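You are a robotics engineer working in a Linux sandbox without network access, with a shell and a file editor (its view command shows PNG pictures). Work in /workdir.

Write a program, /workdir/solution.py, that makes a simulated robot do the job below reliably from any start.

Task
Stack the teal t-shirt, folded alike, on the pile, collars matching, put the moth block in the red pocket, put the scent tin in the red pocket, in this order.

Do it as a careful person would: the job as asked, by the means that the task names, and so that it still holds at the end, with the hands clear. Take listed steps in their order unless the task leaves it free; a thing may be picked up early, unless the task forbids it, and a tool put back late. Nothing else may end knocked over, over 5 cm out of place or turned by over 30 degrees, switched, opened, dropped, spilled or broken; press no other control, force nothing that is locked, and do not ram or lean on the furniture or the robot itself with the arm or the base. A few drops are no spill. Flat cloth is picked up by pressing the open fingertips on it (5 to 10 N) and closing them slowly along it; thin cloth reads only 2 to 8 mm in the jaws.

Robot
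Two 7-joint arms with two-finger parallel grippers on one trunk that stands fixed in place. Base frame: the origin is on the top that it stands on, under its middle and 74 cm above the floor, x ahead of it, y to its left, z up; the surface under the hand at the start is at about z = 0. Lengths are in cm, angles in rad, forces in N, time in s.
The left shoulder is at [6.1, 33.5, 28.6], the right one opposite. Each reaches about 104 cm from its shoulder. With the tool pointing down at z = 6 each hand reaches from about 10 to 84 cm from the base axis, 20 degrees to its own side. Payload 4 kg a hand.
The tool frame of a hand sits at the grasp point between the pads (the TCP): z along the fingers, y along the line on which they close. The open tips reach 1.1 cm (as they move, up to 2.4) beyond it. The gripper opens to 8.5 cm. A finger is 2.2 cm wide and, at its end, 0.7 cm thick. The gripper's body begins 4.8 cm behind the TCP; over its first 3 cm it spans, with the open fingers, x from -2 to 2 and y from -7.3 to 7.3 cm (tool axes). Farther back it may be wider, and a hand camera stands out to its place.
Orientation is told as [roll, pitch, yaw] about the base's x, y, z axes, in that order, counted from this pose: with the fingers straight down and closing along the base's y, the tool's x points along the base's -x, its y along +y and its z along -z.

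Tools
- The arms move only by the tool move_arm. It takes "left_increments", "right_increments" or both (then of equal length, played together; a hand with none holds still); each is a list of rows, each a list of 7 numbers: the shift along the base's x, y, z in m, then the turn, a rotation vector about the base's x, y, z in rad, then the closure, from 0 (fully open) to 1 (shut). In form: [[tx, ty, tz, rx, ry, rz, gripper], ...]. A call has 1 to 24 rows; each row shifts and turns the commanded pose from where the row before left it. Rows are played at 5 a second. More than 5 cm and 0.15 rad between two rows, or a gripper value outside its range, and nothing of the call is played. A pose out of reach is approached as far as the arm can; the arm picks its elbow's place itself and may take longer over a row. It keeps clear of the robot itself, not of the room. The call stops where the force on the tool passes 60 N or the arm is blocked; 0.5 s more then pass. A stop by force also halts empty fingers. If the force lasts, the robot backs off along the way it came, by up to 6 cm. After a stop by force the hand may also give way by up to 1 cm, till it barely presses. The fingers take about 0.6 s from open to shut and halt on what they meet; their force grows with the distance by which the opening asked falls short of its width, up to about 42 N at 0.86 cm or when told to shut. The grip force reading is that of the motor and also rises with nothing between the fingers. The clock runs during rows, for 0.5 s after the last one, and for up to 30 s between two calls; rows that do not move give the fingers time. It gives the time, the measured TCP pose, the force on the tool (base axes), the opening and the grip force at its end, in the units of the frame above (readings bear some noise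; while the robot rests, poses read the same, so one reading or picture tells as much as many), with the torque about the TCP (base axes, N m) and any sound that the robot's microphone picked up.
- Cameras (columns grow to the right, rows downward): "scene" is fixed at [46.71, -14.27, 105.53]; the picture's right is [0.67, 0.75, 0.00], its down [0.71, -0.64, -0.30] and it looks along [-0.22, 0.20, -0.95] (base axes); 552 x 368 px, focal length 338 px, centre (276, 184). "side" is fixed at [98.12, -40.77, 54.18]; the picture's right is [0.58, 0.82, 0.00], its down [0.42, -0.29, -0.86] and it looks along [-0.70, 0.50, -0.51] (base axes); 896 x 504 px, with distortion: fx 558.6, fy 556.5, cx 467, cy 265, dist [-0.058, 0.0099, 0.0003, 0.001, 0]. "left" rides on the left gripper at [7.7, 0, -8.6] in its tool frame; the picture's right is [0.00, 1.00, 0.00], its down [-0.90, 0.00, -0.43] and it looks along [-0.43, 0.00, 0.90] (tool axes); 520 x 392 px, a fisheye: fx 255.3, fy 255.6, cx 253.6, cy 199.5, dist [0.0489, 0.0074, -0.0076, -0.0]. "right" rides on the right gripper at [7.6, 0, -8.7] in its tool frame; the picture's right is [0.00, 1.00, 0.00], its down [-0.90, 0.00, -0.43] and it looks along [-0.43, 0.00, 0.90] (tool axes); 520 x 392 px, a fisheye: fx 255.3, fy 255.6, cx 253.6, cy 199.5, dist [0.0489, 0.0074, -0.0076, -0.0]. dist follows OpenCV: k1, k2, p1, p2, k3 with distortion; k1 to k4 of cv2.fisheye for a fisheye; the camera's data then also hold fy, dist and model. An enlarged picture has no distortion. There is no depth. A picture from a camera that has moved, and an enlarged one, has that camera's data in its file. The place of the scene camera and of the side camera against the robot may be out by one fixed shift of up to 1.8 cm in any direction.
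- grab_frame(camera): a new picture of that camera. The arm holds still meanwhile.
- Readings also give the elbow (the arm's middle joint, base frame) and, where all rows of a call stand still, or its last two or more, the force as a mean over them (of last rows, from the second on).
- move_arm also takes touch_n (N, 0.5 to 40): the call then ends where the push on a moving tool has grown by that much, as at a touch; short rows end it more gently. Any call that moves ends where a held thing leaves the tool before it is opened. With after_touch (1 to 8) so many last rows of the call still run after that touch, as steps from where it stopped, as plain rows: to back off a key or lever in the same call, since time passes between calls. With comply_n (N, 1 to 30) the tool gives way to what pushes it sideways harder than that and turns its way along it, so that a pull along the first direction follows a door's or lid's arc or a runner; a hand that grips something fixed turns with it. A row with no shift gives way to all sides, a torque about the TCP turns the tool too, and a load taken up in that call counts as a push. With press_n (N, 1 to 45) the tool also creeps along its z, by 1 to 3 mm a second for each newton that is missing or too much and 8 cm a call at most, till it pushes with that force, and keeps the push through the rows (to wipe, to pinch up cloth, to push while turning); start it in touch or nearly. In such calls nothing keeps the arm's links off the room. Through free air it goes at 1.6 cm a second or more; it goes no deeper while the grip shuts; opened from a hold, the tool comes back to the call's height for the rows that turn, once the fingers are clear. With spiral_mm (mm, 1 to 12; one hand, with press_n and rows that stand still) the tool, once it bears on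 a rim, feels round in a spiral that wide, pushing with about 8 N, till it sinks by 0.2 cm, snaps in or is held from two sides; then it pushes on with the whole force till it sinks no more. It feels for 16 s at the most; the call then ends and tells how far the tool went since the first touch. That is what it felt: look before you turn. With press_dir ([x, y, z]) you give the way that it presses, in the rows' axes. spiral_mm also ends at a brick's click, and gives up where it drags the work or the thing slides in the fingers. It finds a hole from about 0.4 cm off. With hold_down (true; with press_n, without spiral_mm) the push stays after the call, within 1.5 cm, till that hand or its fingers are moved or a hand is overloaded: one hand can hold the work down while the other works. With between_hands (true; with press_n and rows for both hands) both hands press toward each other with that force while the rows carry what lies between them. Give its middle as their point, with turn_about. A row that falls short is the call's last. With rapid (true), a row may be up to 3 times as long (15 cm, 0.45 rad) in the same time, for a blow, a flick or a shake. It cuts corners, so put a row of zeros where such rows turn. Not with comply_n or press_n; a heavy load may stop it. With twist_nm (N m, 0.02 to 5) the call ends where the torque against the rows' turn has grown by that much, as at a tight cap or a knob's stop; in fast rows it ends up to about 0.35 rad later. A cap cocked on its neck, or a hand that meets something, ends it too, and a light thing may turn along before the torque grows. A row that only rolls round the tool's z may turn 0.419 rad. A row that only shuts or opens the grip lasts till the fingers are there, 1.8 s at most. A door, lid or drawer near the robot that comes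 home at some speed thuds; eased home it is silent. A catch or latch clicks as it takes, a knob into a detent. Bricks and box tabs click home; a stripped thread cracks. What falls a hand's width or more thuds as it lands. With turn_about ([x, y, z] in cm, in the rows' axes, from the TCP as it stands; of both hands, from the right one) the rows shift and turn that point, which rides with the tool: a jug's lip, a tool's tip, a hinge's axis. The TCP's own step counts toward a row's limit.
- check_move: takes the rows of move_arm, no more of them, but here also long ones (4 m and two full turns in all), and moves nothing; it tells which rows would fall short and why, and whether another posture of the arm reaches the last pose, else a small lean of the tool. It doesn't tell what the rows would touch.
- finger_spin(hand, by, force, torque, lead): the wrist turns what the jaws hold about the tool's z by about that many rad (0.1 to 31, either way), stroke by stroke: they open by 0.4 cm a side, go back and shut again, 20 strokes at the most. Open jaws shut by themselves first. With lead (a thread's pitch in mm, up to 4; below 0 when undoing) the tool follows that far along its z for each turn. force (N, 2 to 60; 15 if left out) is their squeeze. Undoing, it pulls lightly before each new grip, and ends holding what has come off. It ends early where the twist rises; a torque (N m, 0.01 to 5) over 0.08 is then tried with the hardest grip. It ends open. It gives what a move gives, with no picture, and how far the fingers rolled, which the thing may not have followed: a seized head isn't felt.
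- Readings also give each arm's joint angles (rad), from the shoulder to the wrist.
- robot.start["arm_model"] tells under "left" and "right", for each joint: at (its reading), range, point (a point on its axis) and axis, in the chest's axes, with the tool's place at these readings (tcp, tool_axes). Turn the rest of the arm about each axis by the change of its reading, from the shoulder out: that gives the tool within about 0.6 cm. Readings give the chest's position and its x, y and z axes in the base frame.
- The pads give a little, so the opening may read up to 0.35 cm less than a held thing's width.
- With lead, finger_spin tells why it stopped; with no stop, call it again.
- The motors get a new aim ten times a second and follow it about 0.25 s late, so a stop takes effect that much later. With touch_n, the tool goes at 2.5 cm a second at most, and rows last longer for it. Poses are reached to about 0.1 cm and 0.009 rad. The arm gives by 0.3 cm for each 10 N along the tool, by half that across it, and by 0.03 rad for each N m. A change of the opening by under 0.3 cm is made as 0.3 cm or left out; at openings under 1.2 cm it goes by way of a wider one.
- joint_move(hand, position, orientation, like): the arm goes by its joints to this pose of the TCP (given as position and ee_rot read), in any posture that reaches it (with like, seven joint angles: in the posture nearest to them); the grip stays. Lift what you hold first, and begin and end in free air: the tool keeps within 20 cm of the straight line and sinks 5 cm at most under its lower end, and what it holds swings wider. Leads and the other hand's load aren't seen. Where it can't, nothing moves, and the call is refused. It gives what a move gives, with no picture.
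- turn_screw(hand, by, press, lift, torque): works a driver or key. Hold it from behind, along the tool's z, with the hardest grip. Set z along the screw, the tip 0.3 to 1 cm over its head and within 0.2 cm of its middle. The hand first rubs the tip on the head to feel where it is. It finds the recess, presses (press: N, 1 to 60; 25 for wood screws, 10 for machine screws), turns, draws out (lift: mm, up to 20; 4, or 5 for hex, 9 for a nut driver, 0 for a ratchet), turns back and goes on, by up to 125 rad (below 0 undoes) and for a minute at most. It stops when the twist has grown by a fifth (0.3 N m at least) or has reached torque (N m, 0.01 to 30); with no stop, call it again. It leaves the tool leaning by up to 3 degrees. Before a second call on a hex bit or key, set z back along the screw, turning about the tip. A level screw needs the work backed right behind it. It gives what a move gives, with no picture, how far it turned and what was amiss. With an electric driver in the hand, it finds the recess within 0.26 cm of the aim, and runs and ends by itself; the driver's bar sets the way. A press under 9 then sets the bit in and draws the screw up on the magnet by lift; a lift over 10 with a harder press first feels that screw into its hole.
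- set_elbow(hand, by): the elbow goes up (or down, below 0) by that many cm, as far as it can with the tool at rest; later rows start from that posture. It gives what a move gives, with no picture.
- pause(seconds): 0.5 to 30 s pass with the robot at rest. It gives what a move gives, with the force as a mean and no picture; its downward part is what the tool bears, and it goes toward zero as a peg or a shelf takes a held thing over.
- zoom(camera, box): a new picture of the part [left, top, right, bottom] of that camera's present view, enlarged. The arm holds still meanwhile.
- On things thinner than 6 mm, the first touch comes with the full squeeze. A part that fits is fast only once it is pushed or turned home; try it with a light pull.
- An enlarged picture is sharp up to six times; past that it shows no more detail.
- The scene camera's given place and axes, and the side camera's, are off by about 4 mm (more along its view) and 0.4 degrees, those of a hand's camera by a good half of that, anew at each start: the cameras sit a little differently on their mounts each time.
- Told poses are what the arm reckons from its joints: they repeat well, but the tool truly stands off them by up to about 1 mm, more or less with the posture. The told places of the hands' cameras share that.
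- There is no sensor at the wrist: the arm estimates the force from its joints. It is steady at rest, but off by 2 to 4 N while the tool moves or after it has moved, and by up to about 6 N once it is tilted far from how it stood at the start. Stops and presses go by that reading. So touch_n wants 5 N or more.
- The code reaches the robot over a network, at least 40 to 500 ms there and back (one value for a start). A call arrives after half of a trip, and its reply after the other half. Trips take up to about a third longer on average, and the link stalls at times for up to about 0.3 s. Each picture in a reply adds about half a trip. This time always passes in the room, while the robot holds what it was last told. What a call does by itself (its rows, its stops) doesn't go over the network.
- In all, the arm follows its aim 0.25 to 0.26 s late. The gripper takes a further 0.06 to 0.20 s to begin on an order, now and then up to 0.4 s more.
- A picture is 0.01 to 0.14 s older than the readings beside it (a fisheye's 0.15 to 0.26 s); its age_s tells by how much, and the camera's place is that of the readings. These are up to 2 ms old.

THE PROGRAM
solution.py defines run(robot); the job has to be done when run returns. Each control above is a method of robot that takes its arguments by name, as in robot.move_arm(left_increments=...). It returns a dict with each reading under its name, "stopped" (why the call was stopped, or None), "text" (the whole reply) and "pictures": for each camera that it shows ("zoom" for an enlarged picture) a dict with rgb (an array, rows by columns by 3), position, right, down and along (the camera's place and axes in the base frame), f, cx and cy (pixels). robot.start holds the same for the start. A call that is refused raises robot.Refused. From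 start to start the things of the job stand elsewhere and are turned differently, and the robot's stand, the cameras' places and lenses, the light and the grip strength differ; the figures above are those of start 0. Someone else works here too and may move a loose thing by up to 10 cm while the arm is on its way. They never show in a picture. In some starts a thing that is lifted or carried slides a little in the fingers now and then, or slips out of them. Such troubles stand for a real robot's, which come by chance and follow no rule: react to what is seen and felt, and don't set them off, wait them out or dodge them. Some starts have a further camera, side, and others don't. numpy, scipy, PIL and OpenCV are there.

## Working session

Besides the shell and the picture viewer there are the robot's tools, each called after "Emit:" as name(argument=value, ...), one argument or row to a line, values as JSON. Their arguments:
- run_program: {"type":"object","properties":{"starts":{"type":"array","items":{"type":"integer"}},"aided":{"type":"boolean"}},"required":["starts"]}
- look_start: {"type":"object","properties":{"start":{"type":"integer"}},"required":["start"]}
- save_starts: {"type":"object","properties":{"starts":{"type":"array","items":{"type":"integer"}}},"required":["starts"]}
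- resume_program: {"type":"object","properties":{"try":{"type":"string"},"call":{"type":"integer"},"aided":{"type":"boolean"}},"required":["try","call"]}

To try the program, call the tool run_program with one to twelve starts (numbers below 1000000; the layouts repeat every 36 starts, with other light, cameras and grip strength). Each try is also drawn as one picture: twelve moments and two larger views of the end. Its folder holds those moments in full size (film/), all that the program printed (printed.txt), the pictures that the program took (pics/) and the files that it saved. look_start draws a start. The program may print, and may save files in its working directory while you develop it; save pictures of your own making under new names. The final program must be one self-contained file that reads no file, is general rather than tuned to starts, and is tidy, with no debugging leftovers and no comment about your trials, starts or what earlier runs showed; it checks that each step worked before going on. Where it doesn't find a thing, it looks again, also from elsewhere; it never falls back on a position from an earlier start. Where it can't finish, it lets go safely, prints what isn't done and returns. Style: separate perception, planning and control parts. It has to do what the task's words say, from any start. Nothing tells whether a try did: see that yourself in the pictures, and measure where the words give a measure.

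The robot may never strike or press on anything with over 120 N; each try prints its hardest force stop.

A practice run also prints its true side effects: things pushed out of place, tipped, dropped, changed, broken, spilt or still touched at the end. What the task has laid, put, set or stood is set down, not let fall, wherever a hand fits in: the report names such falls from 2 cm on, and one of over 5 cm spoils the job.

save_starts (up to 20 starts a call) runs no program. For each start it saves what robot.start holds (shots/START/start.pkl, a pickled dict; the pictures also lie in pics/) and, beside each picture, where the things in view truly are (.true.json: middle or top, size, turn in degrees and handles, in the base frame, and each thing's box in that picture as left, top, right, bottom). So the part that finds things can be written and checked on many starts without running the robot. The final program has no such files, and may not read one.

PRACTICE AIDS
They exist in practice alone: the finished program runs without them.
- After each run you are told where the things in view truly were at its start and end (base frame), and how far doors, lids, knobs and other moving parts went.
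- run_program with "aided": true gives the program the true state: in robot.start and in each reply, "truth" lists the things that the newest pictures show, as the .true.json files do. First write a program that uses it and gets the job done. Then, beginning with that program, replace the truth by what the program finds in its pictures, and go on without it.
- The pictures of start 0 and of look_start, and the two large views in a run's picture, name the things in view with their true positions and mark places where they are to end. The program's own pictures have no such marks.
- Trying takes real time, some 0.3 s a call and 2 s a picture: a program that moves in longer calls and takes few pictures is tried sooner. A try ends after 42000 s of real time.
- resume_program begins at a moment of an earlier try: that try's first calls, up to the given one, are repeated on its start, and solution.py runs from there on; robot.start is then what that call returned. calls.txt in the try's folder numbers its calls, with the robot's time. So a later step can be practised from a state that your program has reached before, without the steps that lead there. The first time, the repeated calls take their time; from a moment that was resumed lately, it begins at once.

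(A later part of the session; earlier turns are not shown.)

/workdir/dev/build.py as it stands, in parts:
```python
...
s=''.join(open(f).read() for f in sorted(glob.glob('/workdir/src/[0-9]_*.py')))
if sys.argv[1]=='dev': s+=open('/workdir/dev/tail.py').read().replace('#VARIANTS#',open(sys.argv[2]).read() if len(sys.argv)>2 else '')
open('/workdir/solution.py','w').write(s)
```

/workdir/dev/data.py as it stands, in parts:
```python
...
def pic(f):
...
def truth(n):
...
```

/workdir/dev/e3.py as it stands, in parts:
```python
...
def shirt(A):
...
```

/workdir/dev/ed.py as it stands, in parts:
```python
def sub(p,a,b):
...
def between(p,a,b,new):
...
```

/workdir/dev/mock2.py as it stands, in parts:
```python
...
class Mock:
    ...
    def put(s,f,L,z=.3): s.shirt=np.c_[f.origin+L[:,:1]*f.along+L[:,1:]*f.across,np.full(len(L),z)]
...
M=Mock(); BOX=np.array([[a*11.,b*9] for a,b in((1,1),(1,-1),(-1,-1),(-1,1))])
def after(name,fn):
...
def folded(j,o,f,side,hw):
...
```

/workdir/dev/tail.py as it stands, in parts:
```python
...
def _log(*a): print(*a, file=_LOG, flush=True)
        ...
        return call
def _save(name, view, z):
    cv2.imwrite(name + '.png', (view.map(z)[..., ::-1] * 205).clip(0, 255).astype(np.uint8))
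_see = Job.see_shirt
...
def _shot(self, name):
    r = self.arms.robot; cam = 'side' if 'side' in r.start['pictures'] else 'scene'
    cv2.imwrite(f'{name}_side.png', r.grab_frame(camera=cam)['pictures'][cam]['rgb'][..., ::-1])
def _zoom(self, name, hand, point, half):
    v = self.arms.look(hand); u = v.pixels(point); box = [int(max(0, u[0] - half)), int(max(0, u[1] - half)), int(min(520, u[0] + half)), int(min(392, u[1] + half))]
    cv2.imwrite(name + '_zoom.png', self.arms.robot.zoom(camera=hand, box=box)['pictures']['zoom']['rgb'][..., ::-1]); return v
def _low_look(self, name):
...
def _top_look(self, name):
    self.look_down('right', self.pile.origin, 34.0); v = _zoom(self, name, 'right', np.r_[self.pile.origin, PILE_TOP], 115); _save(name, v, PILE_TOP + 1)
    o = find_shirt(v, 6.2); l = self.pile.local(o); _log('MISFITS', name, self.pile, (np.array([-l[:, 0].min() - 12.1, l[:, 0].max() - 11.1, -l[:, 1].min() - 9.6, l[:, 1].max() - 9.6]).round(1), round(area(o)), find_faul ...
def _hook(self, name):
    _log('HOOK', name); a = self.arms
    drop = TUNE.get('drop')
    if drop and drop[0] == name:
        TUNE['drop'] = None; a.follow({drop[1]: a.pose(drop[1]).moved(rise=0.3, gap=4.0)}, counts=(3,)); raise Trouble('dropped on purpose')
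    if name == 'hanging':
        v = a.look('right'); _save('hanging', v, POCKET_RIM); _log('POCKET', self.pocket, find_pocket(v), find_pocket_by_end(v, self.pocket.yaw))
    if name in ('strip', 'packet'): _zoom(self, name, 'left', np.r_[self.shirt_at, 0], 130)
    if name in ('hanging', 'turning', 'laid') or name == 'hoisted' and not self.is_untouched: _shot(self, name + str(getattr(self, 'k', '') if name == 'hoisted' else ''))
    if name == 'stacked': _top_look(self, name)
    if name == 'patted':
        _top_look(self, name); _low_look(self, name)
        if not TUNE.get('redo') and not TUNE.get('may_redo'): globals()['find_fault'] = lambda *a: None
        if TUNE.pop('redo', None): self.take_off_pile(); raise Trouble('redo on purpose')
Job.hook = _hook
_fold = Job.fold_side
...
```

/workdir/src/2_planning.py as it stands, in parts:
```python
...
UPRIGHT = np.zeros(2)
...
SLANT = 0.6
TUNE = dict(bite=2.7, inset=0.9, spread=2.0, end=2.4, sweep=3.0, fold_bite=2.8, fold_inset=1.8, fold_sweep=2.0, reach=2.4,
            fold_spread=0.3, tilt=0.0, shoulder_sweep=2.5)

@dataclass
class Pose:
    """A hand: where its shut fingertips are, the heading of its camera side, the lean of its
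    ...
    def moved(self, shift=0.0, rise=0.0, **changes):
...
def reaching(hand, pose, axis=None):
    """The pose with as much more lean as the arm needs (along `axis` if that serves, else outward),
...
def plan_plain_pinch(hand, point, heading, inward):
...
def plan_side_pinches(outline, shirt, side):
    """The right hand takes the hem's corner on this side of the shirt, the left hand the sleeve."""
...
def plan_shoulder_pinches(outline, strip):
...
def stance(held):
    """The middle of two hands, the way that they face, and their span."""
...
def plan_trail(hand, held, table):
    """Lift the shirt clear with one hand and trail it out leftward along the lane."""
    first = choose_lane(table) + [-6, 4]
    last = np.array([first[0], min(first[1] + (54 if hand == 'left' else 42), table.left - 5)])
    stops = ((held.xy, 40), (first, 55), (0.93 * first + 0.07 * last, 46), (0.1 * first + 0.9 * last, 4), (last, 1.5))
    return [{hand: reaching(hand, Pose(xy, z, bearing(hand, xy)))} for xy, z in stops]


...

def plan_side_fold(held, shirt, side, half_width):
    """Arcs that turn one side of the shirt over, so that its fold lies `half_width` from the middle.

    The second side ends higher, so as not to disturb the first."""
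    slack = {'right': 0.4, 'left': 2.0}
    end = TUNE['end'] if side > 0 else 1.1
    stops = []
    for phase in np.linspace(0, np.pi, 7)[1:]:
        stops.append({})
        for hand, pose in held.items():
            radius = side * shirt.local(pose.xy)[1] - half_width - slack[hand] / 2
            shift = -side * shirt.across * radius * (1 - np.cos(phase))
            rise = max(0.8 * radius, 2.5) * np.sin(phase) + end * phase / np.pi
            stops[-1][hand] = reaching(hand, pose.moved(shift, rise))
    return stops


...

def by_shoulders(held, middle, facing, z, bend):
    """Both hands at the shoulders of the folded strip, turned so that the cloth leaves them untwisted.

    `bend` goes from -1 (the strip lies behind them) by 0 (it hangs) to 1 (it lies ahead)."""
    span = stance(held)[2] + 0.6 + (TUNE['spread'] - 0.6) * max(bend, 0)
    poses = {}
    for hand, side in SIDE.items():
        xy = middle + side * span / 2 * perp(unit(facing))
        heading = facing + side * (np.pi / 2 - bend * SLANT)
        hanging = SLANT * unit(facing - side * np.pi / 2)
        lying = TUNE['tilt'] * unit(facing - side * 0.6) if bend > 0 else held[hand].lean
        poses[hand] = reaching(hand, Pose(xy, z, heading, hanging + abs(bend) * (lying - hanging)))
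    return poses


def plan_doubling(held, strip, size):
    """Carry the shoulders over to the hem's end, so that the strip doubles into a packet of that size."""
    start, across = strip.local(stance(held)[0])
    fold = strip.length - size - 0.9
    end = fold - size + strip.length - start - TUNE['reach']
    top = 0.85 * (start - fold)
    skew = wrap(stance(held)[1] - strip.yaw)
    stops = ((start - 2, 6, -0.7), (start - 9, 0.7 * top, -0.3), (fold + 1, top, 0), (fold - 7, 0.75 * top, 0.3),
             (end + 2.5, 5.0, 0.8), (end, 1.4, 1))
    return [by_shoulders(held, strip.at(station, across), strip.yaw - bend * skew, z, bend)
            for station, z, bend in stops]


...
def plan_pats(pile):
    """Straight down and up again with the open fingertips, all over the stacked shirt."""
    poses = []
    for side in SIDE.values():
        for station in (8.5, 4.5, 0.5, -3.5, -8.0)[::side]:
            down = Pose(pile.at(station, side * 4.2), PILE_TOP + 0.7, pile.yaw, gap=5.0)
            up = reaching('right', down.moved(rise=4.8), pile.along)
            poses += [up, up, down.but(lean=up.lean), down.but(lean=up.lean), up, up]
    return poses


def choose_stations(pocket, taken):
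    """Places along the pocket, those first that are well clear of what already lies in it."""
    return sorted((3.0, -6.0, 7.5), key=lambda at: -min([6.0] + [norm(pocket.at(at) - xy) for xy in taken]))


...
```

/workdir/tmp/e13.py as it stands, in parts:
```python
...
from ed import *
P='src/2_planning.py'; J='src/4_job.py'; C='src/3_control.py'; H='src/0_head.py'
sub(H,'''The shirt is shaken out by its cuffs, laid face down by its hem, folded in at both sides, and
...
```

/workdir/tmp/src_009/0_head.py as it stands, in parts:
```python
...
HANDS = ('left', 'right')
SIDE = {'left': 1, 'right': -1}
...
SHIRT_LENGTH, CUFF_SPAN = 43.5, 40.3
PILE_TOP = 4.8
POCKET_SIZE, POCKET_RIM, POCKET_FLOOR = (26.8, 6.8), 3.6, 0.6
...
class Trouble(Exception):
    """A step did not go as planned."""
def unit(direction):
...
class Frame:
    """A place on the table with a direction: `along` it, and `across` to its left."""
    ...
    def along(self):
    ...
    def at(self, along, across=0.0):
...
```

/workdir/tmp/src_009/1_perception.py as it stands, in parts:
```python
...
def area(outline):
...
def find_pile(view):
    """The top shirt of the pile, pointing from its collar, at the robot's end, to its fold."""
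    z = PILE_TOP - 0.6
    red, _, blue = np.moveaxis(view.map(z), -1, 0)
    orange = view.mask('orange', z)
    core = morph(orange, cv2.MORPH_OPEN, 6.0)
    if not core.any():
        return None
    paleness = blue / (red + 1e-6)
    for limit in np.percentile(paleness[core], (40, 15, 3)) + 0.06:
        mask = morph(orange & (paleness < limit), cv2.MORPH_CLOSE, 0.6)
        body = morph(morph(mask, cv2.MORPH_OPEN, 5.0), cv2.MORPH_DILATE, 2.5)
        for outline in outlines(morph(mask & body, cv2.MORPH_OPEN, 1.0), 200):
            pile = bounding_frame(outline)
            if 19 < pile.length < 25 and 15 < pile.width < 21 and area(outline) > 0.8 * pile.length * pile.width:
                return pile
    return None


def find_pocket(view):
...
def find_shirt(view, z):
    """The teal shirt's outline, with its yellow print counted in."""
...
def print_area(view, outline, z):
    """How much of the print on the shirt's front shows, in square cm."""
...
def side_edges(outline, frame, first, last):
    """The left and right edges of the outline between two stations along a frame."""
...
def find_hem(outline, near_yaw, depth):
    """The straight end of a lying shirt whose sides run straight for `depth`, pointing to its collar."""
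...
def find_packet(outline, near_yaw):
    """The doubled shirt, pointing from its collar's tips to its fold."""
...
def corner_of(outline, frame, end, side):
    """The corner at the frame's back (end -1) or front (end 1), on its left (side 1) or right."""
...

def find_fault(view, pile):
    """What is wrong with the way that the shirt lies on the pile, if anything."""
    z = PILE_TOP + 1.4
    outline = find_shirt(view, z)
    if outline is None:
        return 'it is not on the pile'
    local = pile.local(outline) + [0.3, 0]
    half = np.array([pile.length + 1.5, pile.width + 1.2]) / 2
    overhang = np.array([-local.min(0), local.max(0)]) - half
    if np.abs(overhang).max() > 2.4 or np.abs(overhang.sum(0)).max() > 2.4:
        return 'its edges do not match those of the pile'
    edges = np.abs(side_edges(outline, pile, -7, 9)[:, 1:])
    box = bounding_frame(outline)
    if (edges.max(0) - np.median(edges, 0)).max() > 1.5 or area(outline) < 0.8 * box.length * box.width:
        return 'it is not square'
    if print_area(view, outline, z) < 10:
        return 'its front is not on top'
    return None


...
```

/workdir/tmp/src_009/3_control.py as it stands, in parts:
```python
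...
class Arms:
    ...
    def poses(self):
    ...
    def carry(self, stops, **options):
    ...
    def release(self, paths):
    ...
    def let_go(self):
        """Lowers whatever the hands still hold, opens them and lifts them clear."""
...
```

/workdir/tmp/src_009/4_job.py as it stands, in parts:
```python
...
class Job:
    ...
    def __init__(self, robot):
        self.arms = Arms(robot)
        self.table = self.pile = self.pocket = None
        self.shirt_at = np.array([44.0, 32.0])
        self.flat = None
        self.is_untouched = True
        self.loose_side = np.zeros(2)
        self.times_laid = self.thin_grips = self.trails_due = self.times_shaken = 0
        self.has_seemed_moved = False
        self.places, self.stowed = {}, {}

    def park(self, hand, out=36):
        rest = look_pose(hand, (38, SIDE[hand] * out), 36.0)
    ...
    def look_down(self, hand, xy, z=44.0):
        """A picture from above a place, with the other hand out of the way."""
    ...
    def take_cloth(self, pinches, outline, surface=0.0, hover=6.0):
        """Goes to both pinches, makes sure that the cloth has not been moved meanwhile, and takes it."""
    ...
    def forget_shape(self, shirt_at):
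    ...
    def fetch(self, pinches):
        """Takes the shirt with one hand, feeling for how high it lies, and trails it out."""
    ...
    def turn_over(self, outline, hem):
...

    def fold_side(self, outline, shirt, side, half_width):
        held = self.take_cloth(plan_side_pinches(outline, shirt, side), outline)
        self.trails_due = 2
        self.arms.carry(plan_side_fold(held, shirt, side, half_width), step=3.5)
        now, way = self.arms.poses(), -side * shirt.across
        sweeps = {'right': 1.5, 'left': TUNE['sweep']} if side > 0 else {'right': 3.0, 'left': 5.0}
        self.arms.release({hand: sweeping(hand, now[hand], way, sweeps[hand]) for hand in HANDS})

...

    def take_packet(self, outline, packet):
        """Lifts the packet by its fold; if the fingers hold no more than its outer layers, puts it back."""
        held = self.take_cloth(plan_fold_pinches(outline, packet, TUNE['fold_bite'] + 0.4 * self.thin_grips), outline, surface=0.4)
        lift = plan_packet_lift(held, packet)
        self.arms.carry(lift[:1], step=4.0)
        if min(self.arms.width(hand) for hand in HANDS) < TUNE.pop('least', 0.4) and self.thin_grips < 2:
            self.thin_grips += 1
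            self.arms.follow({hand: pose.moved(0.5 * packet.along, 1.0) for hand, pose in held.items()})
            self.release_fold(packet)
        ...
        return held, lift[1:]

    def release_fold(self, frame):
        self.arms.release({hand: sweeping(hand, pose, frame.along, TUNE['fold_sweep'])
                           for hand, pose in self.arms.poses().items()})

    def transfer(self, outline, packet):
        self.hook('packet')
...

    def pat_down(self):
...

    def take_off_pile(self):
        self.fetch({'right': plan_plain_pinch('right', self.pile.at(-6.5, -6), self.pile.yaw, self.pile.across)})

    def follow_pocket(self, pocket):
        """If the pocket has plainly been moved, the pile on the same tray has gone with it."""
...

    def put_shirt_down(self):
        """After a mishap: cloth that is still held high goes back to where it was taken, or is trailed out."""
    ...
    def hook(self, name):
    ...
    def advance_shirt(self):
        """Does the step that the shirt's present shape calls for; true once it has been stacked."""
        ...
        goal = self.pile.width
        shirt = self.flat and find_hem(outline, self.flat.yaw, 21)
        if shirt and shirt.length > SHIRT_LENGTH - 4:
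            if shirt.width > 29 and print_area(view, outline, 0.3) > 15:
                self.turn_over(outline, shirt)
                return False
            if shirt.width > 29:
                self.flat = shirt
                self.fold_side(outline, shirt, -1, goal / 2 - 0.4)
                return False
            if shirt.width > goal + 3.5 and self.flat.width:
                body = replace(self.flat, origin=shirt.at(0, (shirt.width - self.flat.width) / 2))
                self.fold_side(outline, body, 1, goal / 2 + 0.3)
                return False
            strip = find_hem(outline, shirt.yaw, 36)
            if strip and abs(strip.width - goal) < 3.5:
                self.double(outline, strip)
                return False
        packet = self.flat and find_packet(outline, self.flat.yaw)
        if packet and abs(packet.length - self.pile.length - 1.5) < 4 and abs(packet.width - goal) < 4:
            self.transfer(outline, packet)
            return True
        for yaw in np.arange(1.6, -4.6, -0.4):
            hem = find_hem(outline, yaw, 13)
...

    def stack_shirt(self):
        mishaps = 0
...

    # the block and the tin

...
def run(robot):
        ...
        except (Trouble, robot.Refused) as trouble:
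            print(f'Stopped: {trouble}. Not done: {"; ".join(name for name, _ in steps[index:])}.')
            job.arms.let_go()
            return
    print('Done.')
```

```bash
cd /workdir; cat dev/ed.py; python3 - <<'E'
import sys; sys.path[:0]=['/workdir/dev']
import data
print({s:(data.truth(s).get('folded orange t-shirt') or {}).get('size') for s in range(20)})
print({s:(data.truth(s).get('folded orange t-shirt') or {}).get('foot_top_z') for s in range(20)})
E
cat dev/mock.py | head -80; cat dev/mockall.sh; grep -n "pile\.length\|pile\.width\|pile\.at\|pile\.origin\|pile\.distance" src/*
```

```text
def sub(p,a,b):
    p='/workdir/'+p; s=open(p).read(); assert s.count(a)>=1,(p,a); open(p,'w').write(s.replace(a,b))
def between(p,a,b,new):
    p='/workdir/'+p; s=open(p).read(); i=s.index(a); j=s.index(b,i); open(p,'w').write(s[:i]+new+s[j:])
{0: [18.9, 22.9, 2.1], 1: [18.9, 22.9, 2.1], 2: [18.9, 22.9, 2.1], 3: None, 4: None, 5: [18.9, 22.9, 2.1], 6: [18.9, 22.9, 2.1], 7: [18.9, 22.9, 2.1], 8: [18.9, 22.9, 2.1], 9: [18.9, 22.9, 2.1], 10: [18.9, 22.9, 2.1], 11: [18.9, 22.9, 2.1], 12: [18.9, 22.9, 2.1], 13: [18.9, 22.9, 2.1], 14: [18.9, 22.9, 2.1], 15: [18.9, 22.9, 2.1], 16: [18.9, 22.9, 2.1], 17: [18.9, 22.9, 2.1], 18: [18.9, 22.9, 2.1], 19: [18.9, 22.9, 2.1]}
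{0: [2.7, 4.8], 1: [2.7, 4.8], 2: [2.7, 4.8], 3: None, 4: None, 5: [2.7, 4.8], 6: [2.7, 4.8], 7: [2.7, 4.8], 8: [2.7, 4.8], 9: [2.7, 4.8], 10: [2.7, 4.8], 11: [2.7, 4.8], 12: [2.7, 4.8], 13: [2.7, 4.8], 14: [2.7, 4.8], 15: [2.7, 4.8], 16: [2.7, 4.8], 17: [2.7, 4.8], 18: [2.7, 4.8], 19: [2.7, 4.8]}
"""Kinematic dry run: catches coding errors before a costly try."""
import sys,pickle,json,glob,os,numpy as np
from scipy.spatial.transform import Rotation as Rot
class Mock:
    class Refused(Exception): pass
    def __init__(s,n):
        s.start=pickle.load(open(f'/workdir/shots/{n}/start.pkl','rb')); T={}
        for f in glob.glob(f'/workdir/shots/{n}/pics/*.true.json'):
            for t in json.load(open(f))['things']: T[t['name']]=t
        s.T=T; s.start['truth']=list(T.values()); s.s=dict(s.start); s.s['text']=''
    def fix(s,h):
        R=Rot.from_euler('xyz',s.s[h+'_ee_rot']); p=s.s[h+'_position']; az=np.arctan2(p[1]-(33.5 if h=='left' else -33.5),p[0]-6)
        d=R.apply([0,0,-1]); t=np.arccos(np.clip(-d[2],-1,1)); lean=d[:2]/np.sinc(t/np.pi); x=(Rot.from_rotvec([lean[1],-lean[0],0]).inv()*R).apply([-1,0,0])
        j=(np.arctan2(x[1],x[0])-az)*(-1 if h=='left' else 1); q=list(s.s[h+'_joint angles']); q[6]=q[6]+(j-q[6]+np.pi)%(2*np.pi)-np.pi; s.s[h+'_joint angles']=q
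        if abs(q[6])>2.8: print('   MOCK j7',h,q[6])
    def joint_move(s,hand,position,orientation,like=None):
        s.s=dict(s.s); s.s[hand+'_position']=position; s.s[hand+'_ee_rot']=orientation; s.s[hand+'_joint angles']=like; s.fix(hand); return s.s
    def move_arm(s,**k):
        s.s=dict(s.s); big=3 if k.get('rapid') else 1
        for h in('left','right'):
            rows=k.get(h+'_increments',[]); assert len(rows)<=24
            for r in rows:
                assert np.linalg.norm(r[:3])<=.05*big and np.linalg.norm(r[3:6])<=.15*big and 0<=r[6]<=1,r
                s.s[h+'_position']=list(np.array(s.s[h+'_position'])+np.array(r[:3])*100); s.s[h+'_ee_rot']=list((Rot.from_rotvec(r[3:6])*Rot.from_euler('xyz',s.s[h+'_ee_rot'])).as_euler('xyz')); s.fix(h)
        s.s['clock']+=.5+.2*max(len(k.get(h+'_increments',[])) for h in('left','right')); return s.s
    def grab_frame(s,camera): return dict(s.s,truth=list(s.T.values()),pictures=s.start['pictures'])
cd /workdir; (for i in ${@:-$(seq 0 19)}; do echo $i; done | xargs -P2 -I{} sh -c 'python3 dev/mock2.py {} > tmp/mock_{}.txt 2>&1'); for i in ${@:-$(seq 0 19)}; do cat tmp/mock_$i.txt; done | grep -v "'arms') [12]" | grep -v "mast') [23]" | grep -v -E "RuntimeWarn|dq\*=" | sed 's/misfits.*print 0.0 | //' | cut -c1-700
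src/1_perception.py:127:            if 19 < pile.length < 25 and 15 < pile.width < 21 and area(outline) > 0.8 * pile.length * pile.width:
src/1_perception.py:274:    half = np.array([pile.length + 1.5, pile.width + 1.2]) / 2
src/2_planning.py:359:    collar_end = replace(pile, origin=pile.at(0.2 - packet.length / 2, -0.2))
src/2_planning.py:369:            down = Pose(pile.at(station, side * 4.2), PILE_TOP + 0.7, pile.yaw, gap=5.0)
src/2_planning.py:395:    away = pocket.across * -np.sign(pocket.local(pile.origin)[1])
src/4_job.py:39:        return point[0] < self.table.far and self.pile.distance(point) > 2 and self.pocket.distance(point) > 1
src/4_job.py:51:        views.append(self.look_down('right', self.pile.at(0, 4), 38.0))
src/4_job.py:181:        stops = plan_doubling(held, strip, self.pile.length + 1.5)
src/4_job.py:206:        self.update_tray(self.look_down('right', self.pile.at(0, 4), 38.0))
src/4_job.py:215:        self.forget_shape(self.pile.origin)
src/4_job.py:226:        self.fetch({'right': plan_plain_pinch('right', self.pile.at(-6.5, -6), self.pile.yaw, self.pile.across)})
src/4_job.py:231:            self.pile = replace(self.pile, origin=pocket.at(*self.pocket.local(self.pile.origin)), yaw=pocket.yaw)
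src/4_job.py:252:        goal = self.pile.width
src/4_job.py:271:        if packet and abs(packet.length - self.pile.length - 1.5) < 4 and abs(packet.width - goal) < 4:
src/4_job.py:292:                    fault = find_fault(self.look_down('right', self.pile.origin, 34.0), self.pile)
```

```bash
cd /workdir; cat > tmp/e10.py <<'E'
import sys; sys.path.insert(0,'/workdir/dev')
from ed import *
sub('src/0_head.py','PILE_TOP = 4.8','PILE_LENGTH, PILE_WIDTH, PILE_TOP = 22.9, 18.9, 4.8')
sub('src/1_perception.py','''                return pile
''','''                return Frame(pile.at(-0.3), pile.yaw, PILE_LENGTH, PILE_WIDTH)
''')
between('src/1_perception.py','def find_fault','    edges = np.abs(side_edges(outline, pile','''def find_fault(view, pile):
    """What is wrong with the way that the shirt lies on the pile, if anything."""
    z = PILE_TOP + 0.8
    outline = find_shirt(view, z)
    if outline is None:
        return 'it is not on the pile'
    local = pile.local(outline)
    overhang = np.array([-local.min(0), local.max(0)]) - [pile.length / 2, pile.width / 2]
    if np.abs(overhang).max() > 2.4 or np.abs(overhang.sum(0)).max() > 2.4:
        return 'its edges do not match those of the pile'
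''')
between('src/2_planning.py','TUNE = dict','@dataclass\nclass Pose','''TUNE = dict(hem=(8.8, 9.3), sleeve=(8.7, 9.7), hemward=(1.0, 0.0), bite=2.7, inset=0.9, spread=2.0, fold_bite=2.8, fold_inset=1.8,
            fold_sweep=2.0, fold_lift=0.8, fold_spread=0.3)


''')
between('src/2_planning.py','def plan_side_fold','def by_shoulders','''def plan_side_fold(held, shirt, side):
    """Arcs that turn one side of the shirt over. The second side ends higher, so as not to disturb the first.

    The shoulders are folded a little narrower than the hem, since they spread again while the shirt hangs."""
    second = int(side > 0)
    mirrors = {'right': TUNE['hem'][second], 'left': TUNE['sleeve'][second]}
    hemward = {'right': 0.0, 'left': TUNE['hemward'][second]}
    end = 2.4 if second else 1.1
    stops = []
    for phase in np.linspace(0, np.pi, 7)[1:]:
        stops.append({})
        for hand, pose in held.items():
            radius = side * shirt.local(pose.xy)[1] - mirrors[hand]
            shift = -(side * radius * shirt.across + hemward[hand] / 2 * shirt.along) * (1 - np.cos(phase))
            rise = max(0.8 * radius, 2.5) * np.sin(phase) + end * phase / np.pi
            stops[-1][hand] = reaching(hand, pose.moved(shift, rise))
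    return stops


def sweeping(hand, pose, way, sweep, lift=0.0):
    """A release in which the hand opens towards the cloth's free edge and strokes the pinched tuck flat."""
    return [reaching(hand, pose.moved(way * shift, lift + rise, gap=5.0))
            for shift, rise in ((2.3, 0), (2.3 + sweep, 0.3), (3.0 + sweep, 7))]


def plan_fold_release(hand, pose, frame):
    """As the fingers open they rise clear of the packet, the more so if they lean, lest they drag it along."""
    dip = 2.5 * abs(pose.lean @ frame.along) + 1.1 * abs(pose.lean @ frame.across)
    return sweeping(hand, pose, frame.along, TUNE['fold_sweep'], TUNE['fold_lift'] + dip)


''')
sub('src/2_planning.py',"""        lying = TUNE['tilt'] * unit(facing - side * 0.6) if bend > 0 else held[hand].lean""","""        lying = UPRIGHT if bend > 0 else held[hand].lean""")
between('src/2_planning.py','def plan_doubling','    top = 0.85','''def plan_doubling(held, strip):
    """Carry the shoulders over to the hem's end, so that the strip doubles into a packet as long as the pile."""
    start, across = strip.local(stance(held)[0])
    fold = strip.length - PILE_LENGTH - 0.9
    end = fold - PILE_LENGTH + strip.length - start - 2.4
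''')
sub('src/2_planning.py','pile.at(0.2 - packet.length / 2, -0.2)','pile.at(0.5 - packet.length / 2, -0.1)')
sub('src/2_planning.py','(8.5, 4.5, 0.5, -3.5, -8.0)','(8.8, 4.8, 0.8, -3.2, -7.7)')
sub('src/2_planning.py','def choose_stations','''def plan_collar_pinch(outline, pile):
    """The right hand on the stacked shirt's collar, where the hem does not lie under it."""
    tip = pile.local(corner_of(outline, pile, -1, -0.4))
    point = pile.at(*np.clip(tip + [3.0, 0], [-9, -7], [9, 7]))
    return {'right': plan_plain_pinch('right', point, pile.yaw, pile.across)}


def choose_stations''')
sub('src/2_planning.py','stops = ((held.xy, 40), (first, 55)','stops = ((held.xy, 46), (first, 55)')
between('src/4_job.py','    def fold_side','    def take_packet','''    def fold_side(self, outline, shirt, side):
        held = self.take_cloth(plan_side_pinches(outline, shirt, side), outline)
        self.trails_due = 2
        self.arms.carry(plan_side_fold(held, shirt, side), step=3.5)
        now, way = self.arms.poses(), -side * shirt.across
        sweeps = {'right': 1.5, 'left': 3.0} if side > 0 else {'right': 3.0, 'left': 5.0}
        self.arms.release({hand: sweeping(hand, now[hand], way, sweeps[hand]) for hand in HANDS})

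    def double(self, outline, strip):
        self.hook('strip')
        held = self.take_cloth(plan_shoulder_pinches(outline, strip), outline, surface=0.4)
        stops = plan_doubling(held, strip)
        self.arms.carry(stops[:1], step=3.5)
        self.shirt_at = strip.at(8)
        self.arms.carry(stops[1:], step=3.5)
        self.arms.release({hand: sweeping(hand, pose, -unit(strip.yaw - SIDE[hand] * SLANT), 2.5)
                           for hand, pose in self.arms.poses().items()})

''')
between('src/4_job.py','    def release_fold','    def transfer','''    def release_fold(self, frame):
        self.arms.release({hand: plan_fold_release(hand, pose, frame) for hand, pose in self.arms.poses().items()})

''')
between('src/4_job.py','    def take_off_pile','    def follow_pocket','''    def take_off_pile(self, view):
        outline = find_shirt(view, PILE_TOP + 0.8)
        if outline is not None:
            self.fetch(plan_collar_pinch(outline, self.pile))

''')
between('src/4_job.py','        goal = self.pile.width','        for yaw in np.arange(1.6','''        shirt = self.flat and find_hem(outline, self.flat.yaw, 21)
        if shirt and shirt.length > SHIRT_LENGTH - 4:
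            if shirt.width > 29 and print_area(view, outline, 0.3) > 15:
                self.turn_over(outline, shirt)
                return False
            if shirt.width > 29:
                self.flat = shirt
                self.fold_side(outline, shirt, -1)
                return False
            if shirt.width > PILE_WIDTH + 2.3 and self.flat.width:
                self.fold_side(outline, replace(self.flat, origin=shirt.at(0, (shirt.width - self.flat.width) / 2)), 1)
                return False
            strip = find_hem(outline, shirt.yaw, 36)
            if strip and -4.5 < strip.width - PILE_WIDTH < 2.3:
                self.double(outline, strip)
                return False
        packet = self.flat and find_packet(outline, self.flat.yaw)
        if packet and abs(packet.length - PILE_LENGTH) < 4 and -4.5 < packet.width - PILE_WIDTH < 3:
            self.transfer(outline, packet)
            return True
''')
between('src/4_job.py','    def stack_shirt','    # the block and the tin','''    def fold_and_stack(self, on_pile):
        """Works on the shirt till it lies on the pile; `on_pile` is a view of it if it has to come off first."""
        mishaps = 0
        for _ in range(24):
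            try:
                if mishaps:
                    self.put_shirt_down()
                elif on_pile:
                    self.take_off_pile(on_pile)
                on_pile = None
                if mishaps == 4:
                    self.forget_shape(self.shirt_at)
                if self.advance_shirt():
                    return
                mishaps = 0
            except Trouble as trouble:
                print(f'Trying again: {trouble}.')
                mishaps += 1
        raise Trouble('the t-shirt could not be folded')

    def stack_shirt(self):
        view = None
        for _ in range(3):
            self.fold_and_stack(view)
            self.pat_down()
            view = self.look_down('right', self.pile.origin, 34.0)
            self.follow_pocket(find_pocket(view))
            fault = find_fault(view, self.pile)
            if not fault:
                return
            print(f'The t-shirt is not stacked neatly: {fault}.')
        self.shortcomings.append('stacking the teal t-shirt neatly')

''')
sub('src/4_job.py','''        self.places, self.stowed = {}, {}
''','''        self.places, self.stowed = {}, {}
        self.shortcomings = []
''')
sub('src/4_job.py','''            print(f'Stopped: {trouble}. Not done: {"; ".join(name for name, _ in steps[index:])}.')
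            job.arms.let_go()
            return
    print('Done.')''','''            print(f'Stopped: {trouble}.')
            job.shortcomings += [name for name, _ in steps[index:]]
            job.arms.let_go()
            break
    print(f'Not done: {"; ".join(job.shortcomings)}.' if job.shortcomings else 'Done.')''')
# dev tail
sub('dev/tail.py',"""def _save(name, view, z):
    cv2.imwrite(name + '.png'""","""_ROUND = ['']
def _save(name, view, z):
    cv2.imwrite(name + ('' if name[:5] == 'shirt' else _ROUND[0]) + '.png'""")
sub('dev/tail.py',"f'{name}_side.png'","f'{name}{_ROUND[0]}_side.png'")
sub('dev/tail.py',"name + '_zoom.png'","name + _ROUND[0] + '_zoom.png'")
between('dev/tail.py',"    o = find_shirt(v, 6.2)","def _hook","""    o = find_shirt(v, 5.6); l = self.pile.local(o); _log('MISFITS', name, self.pile, (np.array([-l[:, 0].min() - 11.45, l[:, 0].max() - 11.45, -l[:, 1].min() - 9.45, l[:, 1].max() - 9.45]).round(1), round(area(o)), _fault(v, self.pile)))
_fault = find_fault
def find_fault(view, pile):
    f = _fault(view, pile); _ROUND[0] += 'b'
    if TUNE.pop('redo', None): TUNE.update(TUNE.get('then', {})); return 'redo on purpose'
    return f if TUNE.get('may_redo') else None
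""")
between('dev/tail.py',"        if not TUNE.get('redo') and not TUNE.get('may_redo')","Job.hook = _hook","")
E
python3 tmp/e10.py; cat > dev/v10.py <<'E'
_A = dict(redo=True, cap=11500)
_V0 = dict(); _V1 = dict(hemward=(0, 0), fold_lift=1.3)
_V2 = dict(sleeve=(8.4, 9.3), hemward=(1.0, 1.0), hem=(9.1, 9.6), fold_sweep=1.0)
_V3 = dict(sleeve=(9.2, 10.0), hemward=(2.5, 2.0), fold_spread=0.6)
VARIANTS = {3: {**_A, **_V0}, 14: {**_A, **_V0}, 0: {**_A, **_V0},
            4: {**_A, **_V1}, 13: {**_A, **_V1}, 9: {**_A, **_V1},
            19: {**_A, **_V2}, 16: {**_A, **_V2}, 5: {**_A, **_V2},
            2: {**_A, **_V3}, 17: {**_A, **_V3}, 7: {**_A, **_V3}}
E
python3 dev/build.py dev dev/v10.py; sed -n 1,200p dev/mock2.py
```

```text
"""Offline stand-in: arm kinematics, flat-shaded pictures and a scripted shirt."""
import sys,os,pickle,json,glob,numpy as np,cv2
sys.path[:0]=['/workdir','/workdir/dev']
from kin import Arm,R0; import data
from scipy.spatial.transform import Rotation as Rot
n=int(sys.argv[1]); d=f'/workdir/tmp/dry_start{n}'; os.makedirs(d,exist_ok=True); os.chdir(d)
import solution as S
def shape(f,k):
    s=[x for x in data.snaps('/workdir/runs/004_start8') if 'left' in x[0]][k]; C=S.find_shirt(S.View(data.pic(s[0])),.3); return f(C).local(C)
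def heapframe(C): a,b=S.find_corners(C,np.zeros(2)); return S.Frame(a.origin,S.angle(b.origin-a.origin))
HEAP=shape(heapframe,0); OUT=shape(lambda C:S.find_hem(C,1.6,13),1); FLAT=shape(lambda C:S.find_hem(C,.3,20),2)
def seg(p,q,a,b):
    t=np.linspace(0,1,12)[:,None]; return np.linalg.norm((p+t*(q-p))[:,None]-(a+t*(b-a))[None],axis=2).min()
class Mock:
    class Refused(Exception): pass
    def __init__(s):
        s.start=pickle.load(open(f'/workdir/shots/{n}/start.pkl','rb')); s.T=T=data.truth(n); s.s=dict(s.start,text='',stopped=None); s.worst={}
        s.arm={h:Arm(s.start,h) for h in S.HANDS}
        for a in s.arm.values(): a.rng[2]=[-1e-3,1e-3]
        s.q={h:np.array(s.start[h+'_joint angles']) for h in S.HANDS}; s.fresh={h:True for h in S.HANDS}
        t=np.array(T['teal t-shirt']['own_corners'])[:,:2]; f=S.Frame(t[2],S.angle(t[3]-t[2])); f.origin=f.at(-1.6); s.put(f,HEAP)
        s.left=T['teal t-shirt']['centre'][1]+16; s.far=61.2 if n in(9,14,16) else 71.3
        if 'red pocket' in T: p=T['red pocket']; s.pocket=S.Frame(np.array(p['top'][:2]),np.radians(p['yaw']-90))
        else: s.pocket=S.Frame(np.array([53.,-28]),0.)
        s.items={i:S.Frame(np.array(T[i.name]['centre'][:2]),np.radians(T[i.name]['yaw']+90)) for i in(S.BLOCK,S.TIN)}; s.held=None
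        s.left=max(s.left,s.pocket.origin[1]+66)
    def put(s,f,L,z=.3): s.shirt=np.c_[f.origin+L[:,:1]*f.along+L[:,1:]*f.across,np.full(len(L),z)]
    def warn(s,key,val,msg):
        import inspect; w=[f.function for f in inspect.stack(0) if f.function in('survey','fetch','trail_out','turn_over','shake_out','lay_flat','fold_side','double','transfer','stack','stow','see_shirt','pat_down','put_shirt_down','stack_shirt')][0]
        k=(w,key)
        if val>s.worst.get(k,(-1e9,))[0]: s.worst[k]=(val,msg)
    def set(s,h,p,R,q0):
        q0=np.array(q0,float); q0[2]=0; q,ep,er=s.arm[h].ik(np.array(p),R,q0,150); s.q[h]=q
        if ep>.5 or er>.05: s.warn(h+' short',ep+10*er,f'{np.round(p)} {ep:.1f} {er:.2f} q{q.round(1)}')
        if q[3]>2.5: s.warn(h+' j4',q[3],f'{q[3]:.2f} {np.round(p)}')
        if abs(q[5])<.1: s.warn(h+' j6',-abs(q[5]),f'{q[5]:.2f} {np.round(p)}')
        if abs(q[6])>2.85: s.warn(h+' j7',abs(q[6]),f'{q[6]:.2f}')
        s.s[h+'_position']=list(p); s.s[h+'_ee_rot']=list(R.as_euler('xyz')); s.s[h+'_joint angles']=list(q)
    def caps(s,h):
        x,R,P,A=s.arm[h].fk(s.q[h]); sh=S.SHOULDER[h]; g=3.0+.27*s.s[h+'_grip_width']
        return dict(base=(sh*[1,1,0],sh,4.7),upper=(sh,P[3],4.7),fore=(P[3],P[5],4.5),wrist=(P[5],x-R[:,2]*13,4.4),knuckle=(x-R[:,2]*6.5-R[:,1]*g,x-R[:,2]*6.5+R[:,1]*g,2),cam=(x+R@[7.7,0,-8.6],x+R@[7.7,0,-12],2.6))
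    def clear(s):
        if any(s.fresh.values()): return
        L,Rr=s.caps('left'),s.caps('right'); M=dict(mast=(np.array([2,0,0.]),np.array([2,0,100.]),2))
        own=lambda C:({k:C[k] for k in('wrist','knuckle','cam')},{k:C[k] for k in('base','upper')})
        for nm,(A,B) in dict(arms=(L,Rr),lmast=(L,M),rmast=(Rr,M),lown=own(L),rown=own(Rr)).items():
            c,w=min((seg(a[0],a[1],b[0],b[1])-a[2]-b[2],(i,j)) for i,a in A.items() for j,b in B.items())
            if c<3: s.warn(nm,-c,f"{c:.1f} {w} L{np.round(s.s['left_position'])} R{np.round(s.s['right_position'])}")
    def joint_move(s,hand,position,orientation,like):
        s.s=dict(s.s); s.fresh[hand]=False; s.set(hand,position,Rot.from_euler('xyz',orientation),like); s.clear(); return s.s
    def move_arm(s,**k):
        s.s=dict(s.s); H=[h for h in S.HANDS if h+'_increments' in k]; N=len(k[H[0]+'_increments']); assert N<=24
        for i in range(N):
            for h in H:
                r=k[h+'_increments'][i]; assert np.linalg.norm(r[:3])<=.05 and np.linalg.norm(r[3:6])<=.15 and 0<=r[6]<=1,r
                p=np.array(s.s[h+'_position'])+np.array(r[:3])*100; R=Rot.from_rotvec(r[3:6])*Rot.from_euler('xyz',s.s[h+'_ee_rot'])
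                if s.fresh[h]: s.s[h+'_position']=list(p)
                else: s.set(h,p,R,s.q[h])
                w=max(.5,8.5*(1-r[6]))
                if h=='right':
                    tip=(p+2.4*R.apply([0,0,-1])); hd=S.angle(R.apply([0,1,0]))
                    for it,f in s.items.items():
                        if s.held is None and np.linalg.norm(f.origin-tip[:2])<1 and tip[2]<2 and w<it.length: s.held=it
                    if s.held:
                        s.items[s.held]=S.Frame(tip[:2],hd)
                        if w>s.held.length: s.held=None
                        else: w=s.held.length
                s.s[h+'_grip_width']=w
            if i%2==(N-1)%2: s.clear()
        s.s['clock']+=.5+.2*N; return s.s
    def zoom(s,camera,box): return dict(s.s,pictures=dict(zoom=s.start['pictures']['left']))
    def grab_frame(s,camera):
        if camera not in S.HANDS: return dict(s.s,pictures=s.start['pictures'])
        R=Rot.from_euler('xyz',s.s[camera+'_ee_rot']).as_matrix()@R0
        c=dict(s.start['pictures'][camera],position=s.s[camera+'_position']+R@[7.7,0,-8.6],right=R@[0,1,0],down=R@[-.902,0,-.431],along=R@[-.431,0,.902],rgb=np.full((392,520,3),(150,100,60),np.uint8))
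        V=S.View(c); im=c['rgb']
        def poly(P,col,dense=True):
            P=np.array(P,float)
            if dense: P=np.vstack([a+np.linspace(0,1,60)[:,None]*(b-a) for a,b in zip(P,np.roll(P,-1,0))])
            l=(P-V.origin)@V.axes.T; r=np.linalg.norm(l[:,:2],axis=1); t=np.arctan2(r,l[:,2]); u=V.centre+V.focal*l[:,:2]*(np.where(t<1.3,t*np.polyval(V.lens,t*t),t*1.07)/r)[:,None]
            u=(u*16).astype(np.int32); cv2.fillPoly(im,[u if dense is not None else cv2.convexHull(u)],col,cv2.LINE_AA,4)
        box=lambda f,a,b,z:[[*f.at(i*a/2,j*b/2),z] for i,j in((1,1),(1,-1),(-1,-1),(-1,1))]
        poly([[s.far,s.left,0],[s.far,s.left-128,0],[s.far-80,s.left-128,0],[s.far-80,s.left,0]],(200,200,200))
        poly(box(S.Frame(s.pocket.at(0,-11.5),s.pocket.yaw),28,31,3.2),(180,137,97)); poly(box(s.pocket,26.8,6.8,3.6),(170,45,42)); poly(box(s.pocket,25.6,5.6,3.6),(180,137,97))
        poly(box(S.Frame(s.pocket.at(0,-15.25),s.pocket.yaw),21.8,18.1,4.2),(205,127,74))
        for it,f in s.items.items(): poly(S.solid_points(it,f,.4),(150,105,178) if it.is_round else (190,102,80),None)
        poly(s.shirt,(60,135,125),False)
        if s.shirt[0,2]>5: poly(box(S.Frame(s.shirt[:,:2].mean(0),0.),7,7,5.8),(200,185,70))
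        if s.s[camera+'_grip_width']>6:
            for x in(150,365): cv2.fillPoly(im,[np.array([[x-12,240],[x+12,240],[x+(x-257)*.6+45,392],[x+(x-257)*.6-45,392]],np.int32)],(25,25,25))
        return dict(s.s,pictures={camera:c})
M=Mock(); BOX=np.array([[a*11.,b*9] for a,b in((1,1),(1,-1),(-1,-1),(-1,1))])
def after(name,fn):
    old=getattr(S.Job,name)
    def new(self,*a): r=old(self,*a); fn(self,*a); return r
    setattr(S.Job,name,new)
after('shake_out',lambda j,*o:M.put(S.Frame(j.shirt_at+[4.5,-13.5],1.65),OUT))
after('trail_out',lambda j,*a:M.put(S.Frame(j.shirt_at+[-6,8],1.5),np.c_[24*np.cos(np.arange(0,6.28,.05)),8*np.sin(np.arange(0,6.28,.05))]))
after('lay_flat',lambda j,*a:M.put(j.flat,FLAT))
def folded(j,o,f,side,hw):
    L=f.local(M.shirt[:,:2]); L[:,1]=side*np.minimum(side*L[:,1],hw); M.put(f,L)
after('fold_side',folded)
after('double',lambda j,o,f:M.put(S.Frame(f.at(8),f.yaw),np.vstack([a+np.linspace(0,1,30)[:,None]*(b-a) for a,b in zip(BOX,np.roll(BOX,-1,0))]),1.))
for nm in('transfer',): after(nm,lambda j,*a:M.put(j.pile,np.vstack([a+np.linspace(0,1,30)[:,None]*(b-a) for a,b in zip(BOX,np.roll(BOX,-1,0))]),5.8))
import io,contextlib; o=io.StringIO()
with contextlib.redirect_stdout(o): S.run(M)
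site=[l for l in open('log.txt') if l.startswith('SITE')]
print(n,o.getvalue().replace('\n',' | ')[-700:],site and site[0][5:-1],f"clock {M.s['clock']:.0f}")
for k,v in M.worst.items(): print('    ',k,v[1])
```

```bash
cd /workdir; python3 - <<'E'
import sys; sys.path.insert(0,'/workdir/dev')
from ed import *
sub('dev/mock2.py','def folded(j,o,f,side,hw):\n','def folded(j,o,f,side,hw=8.4):\n')
sub('dev/mock2.py',"after('trail_out',lambda j,*a:M.put(S.Frame(j.shirt_at+[-6,8],1.5),np.c_[24*np.cos(np.arange(0,6.28,.05)),8*np.sin(np.arange(0,6.28,.05))]))","after('trail_out',lambda j,*a:M.put(S.Frame(j.shirt_at+[-6,8],1.5),np.c_[24*np.cos(np.arange(0,6.28,.05)),8*np.sin(np.arange(0,6.28,.05))]))")
E
time bash dev/mockall.sh 3 14 0 4 13 9 19 16 5 2 17 7 | cut -c1-190 | head -90
```

```text
3 The t-shirt is not stacked neatly: redo on purpose. | Done. |  [24.  0.] 0.3 far 71 left 47 clock 253
14 The t-shirt is not stacked neatly: redo on purpose. | Done. |  [16.  5.] 0.2 far 61 left 55 clock 250
     ('double', 'left j4') 2.51 [19. 13. 10.]
     ('pat_down', 'right j7') 2.92
     ('shake_out', 'right j7') -2.87
0 The t-shirt is not stacked neatly: redo on purpose. | Done. |  [26. 18.] 0.1 far 71 left 62 clock 252
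     ('pat_down', 'right j7') 2.86
4 The t-shirt is not stacked neatly: redo on purpose. | Done. |  [24. -1.] 0.3 far 71 left 45 clock 254
13 The t-shirt is not stacked neatly: redo on purpose. | Done. |  [24. -1.] 0.3 far 71 left 59 clock 255
     ('transfer', 'left j7') -2.87
9 The t-shirt is not stacked neatly: redo on purpose. | Done. |  [19.  6.] 0.5 far 61 left 55 clock 252
     ('double', 'left j4') 2.51 [20. 14. 11.]
     ('double', 'left j7') -2.85
     ('see_shirt', 'left j7') -2.86
     ('transfer', 'left j7') -2.96
     ('shake_out', 'right j7') -2.87
19 The t-shirt is not stacked neatly: redo on purpose. | Done. |  [26. 16.] 0.2 far 71 left 68 clock 251
16 The t-shirt is not stacked neatly: redo on purpose. | Done. |  [21.  7.] 0.7 far 61 left 57 clock 254
     ('double', 'left j4') 2.51 [22. 17. 12.]
     ('double', 'left j7') -2.94
     ('see_shirt', 'left j7') -2.86
     ('transfer', 'left j7') -2.97
     ('shake_out', 'right j7') -2.87
5 The t-shirt is not stacked neatly: redo on purpose. | Done. |  [23.  0.] 0.3 far 71 left 58 clock 253
2 The t-shirt is not stacked neatly: redo on purpose. | Done. |  [24. 10.] 0.4 far 71 left 69 clock 253
     ('double', 'left j4') 2.51 [26. 18. 10.]
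17 The t-shirt is not stacked neatly: redo on purpose. | Done. |  [26. 17.] 0.1 far 71 left 61 clock 252
7 The t-shirt is not stacked neatly: redo on purpose. | Done. |  [26.  4.] 0.2 far 71 left 53 clock 252
real	1m6.705s
user	1m59.689s
sys	0m9.881s
```

```bash
cd /workdir; cp -r src tmp/src_010
```

```text
(no output)
```

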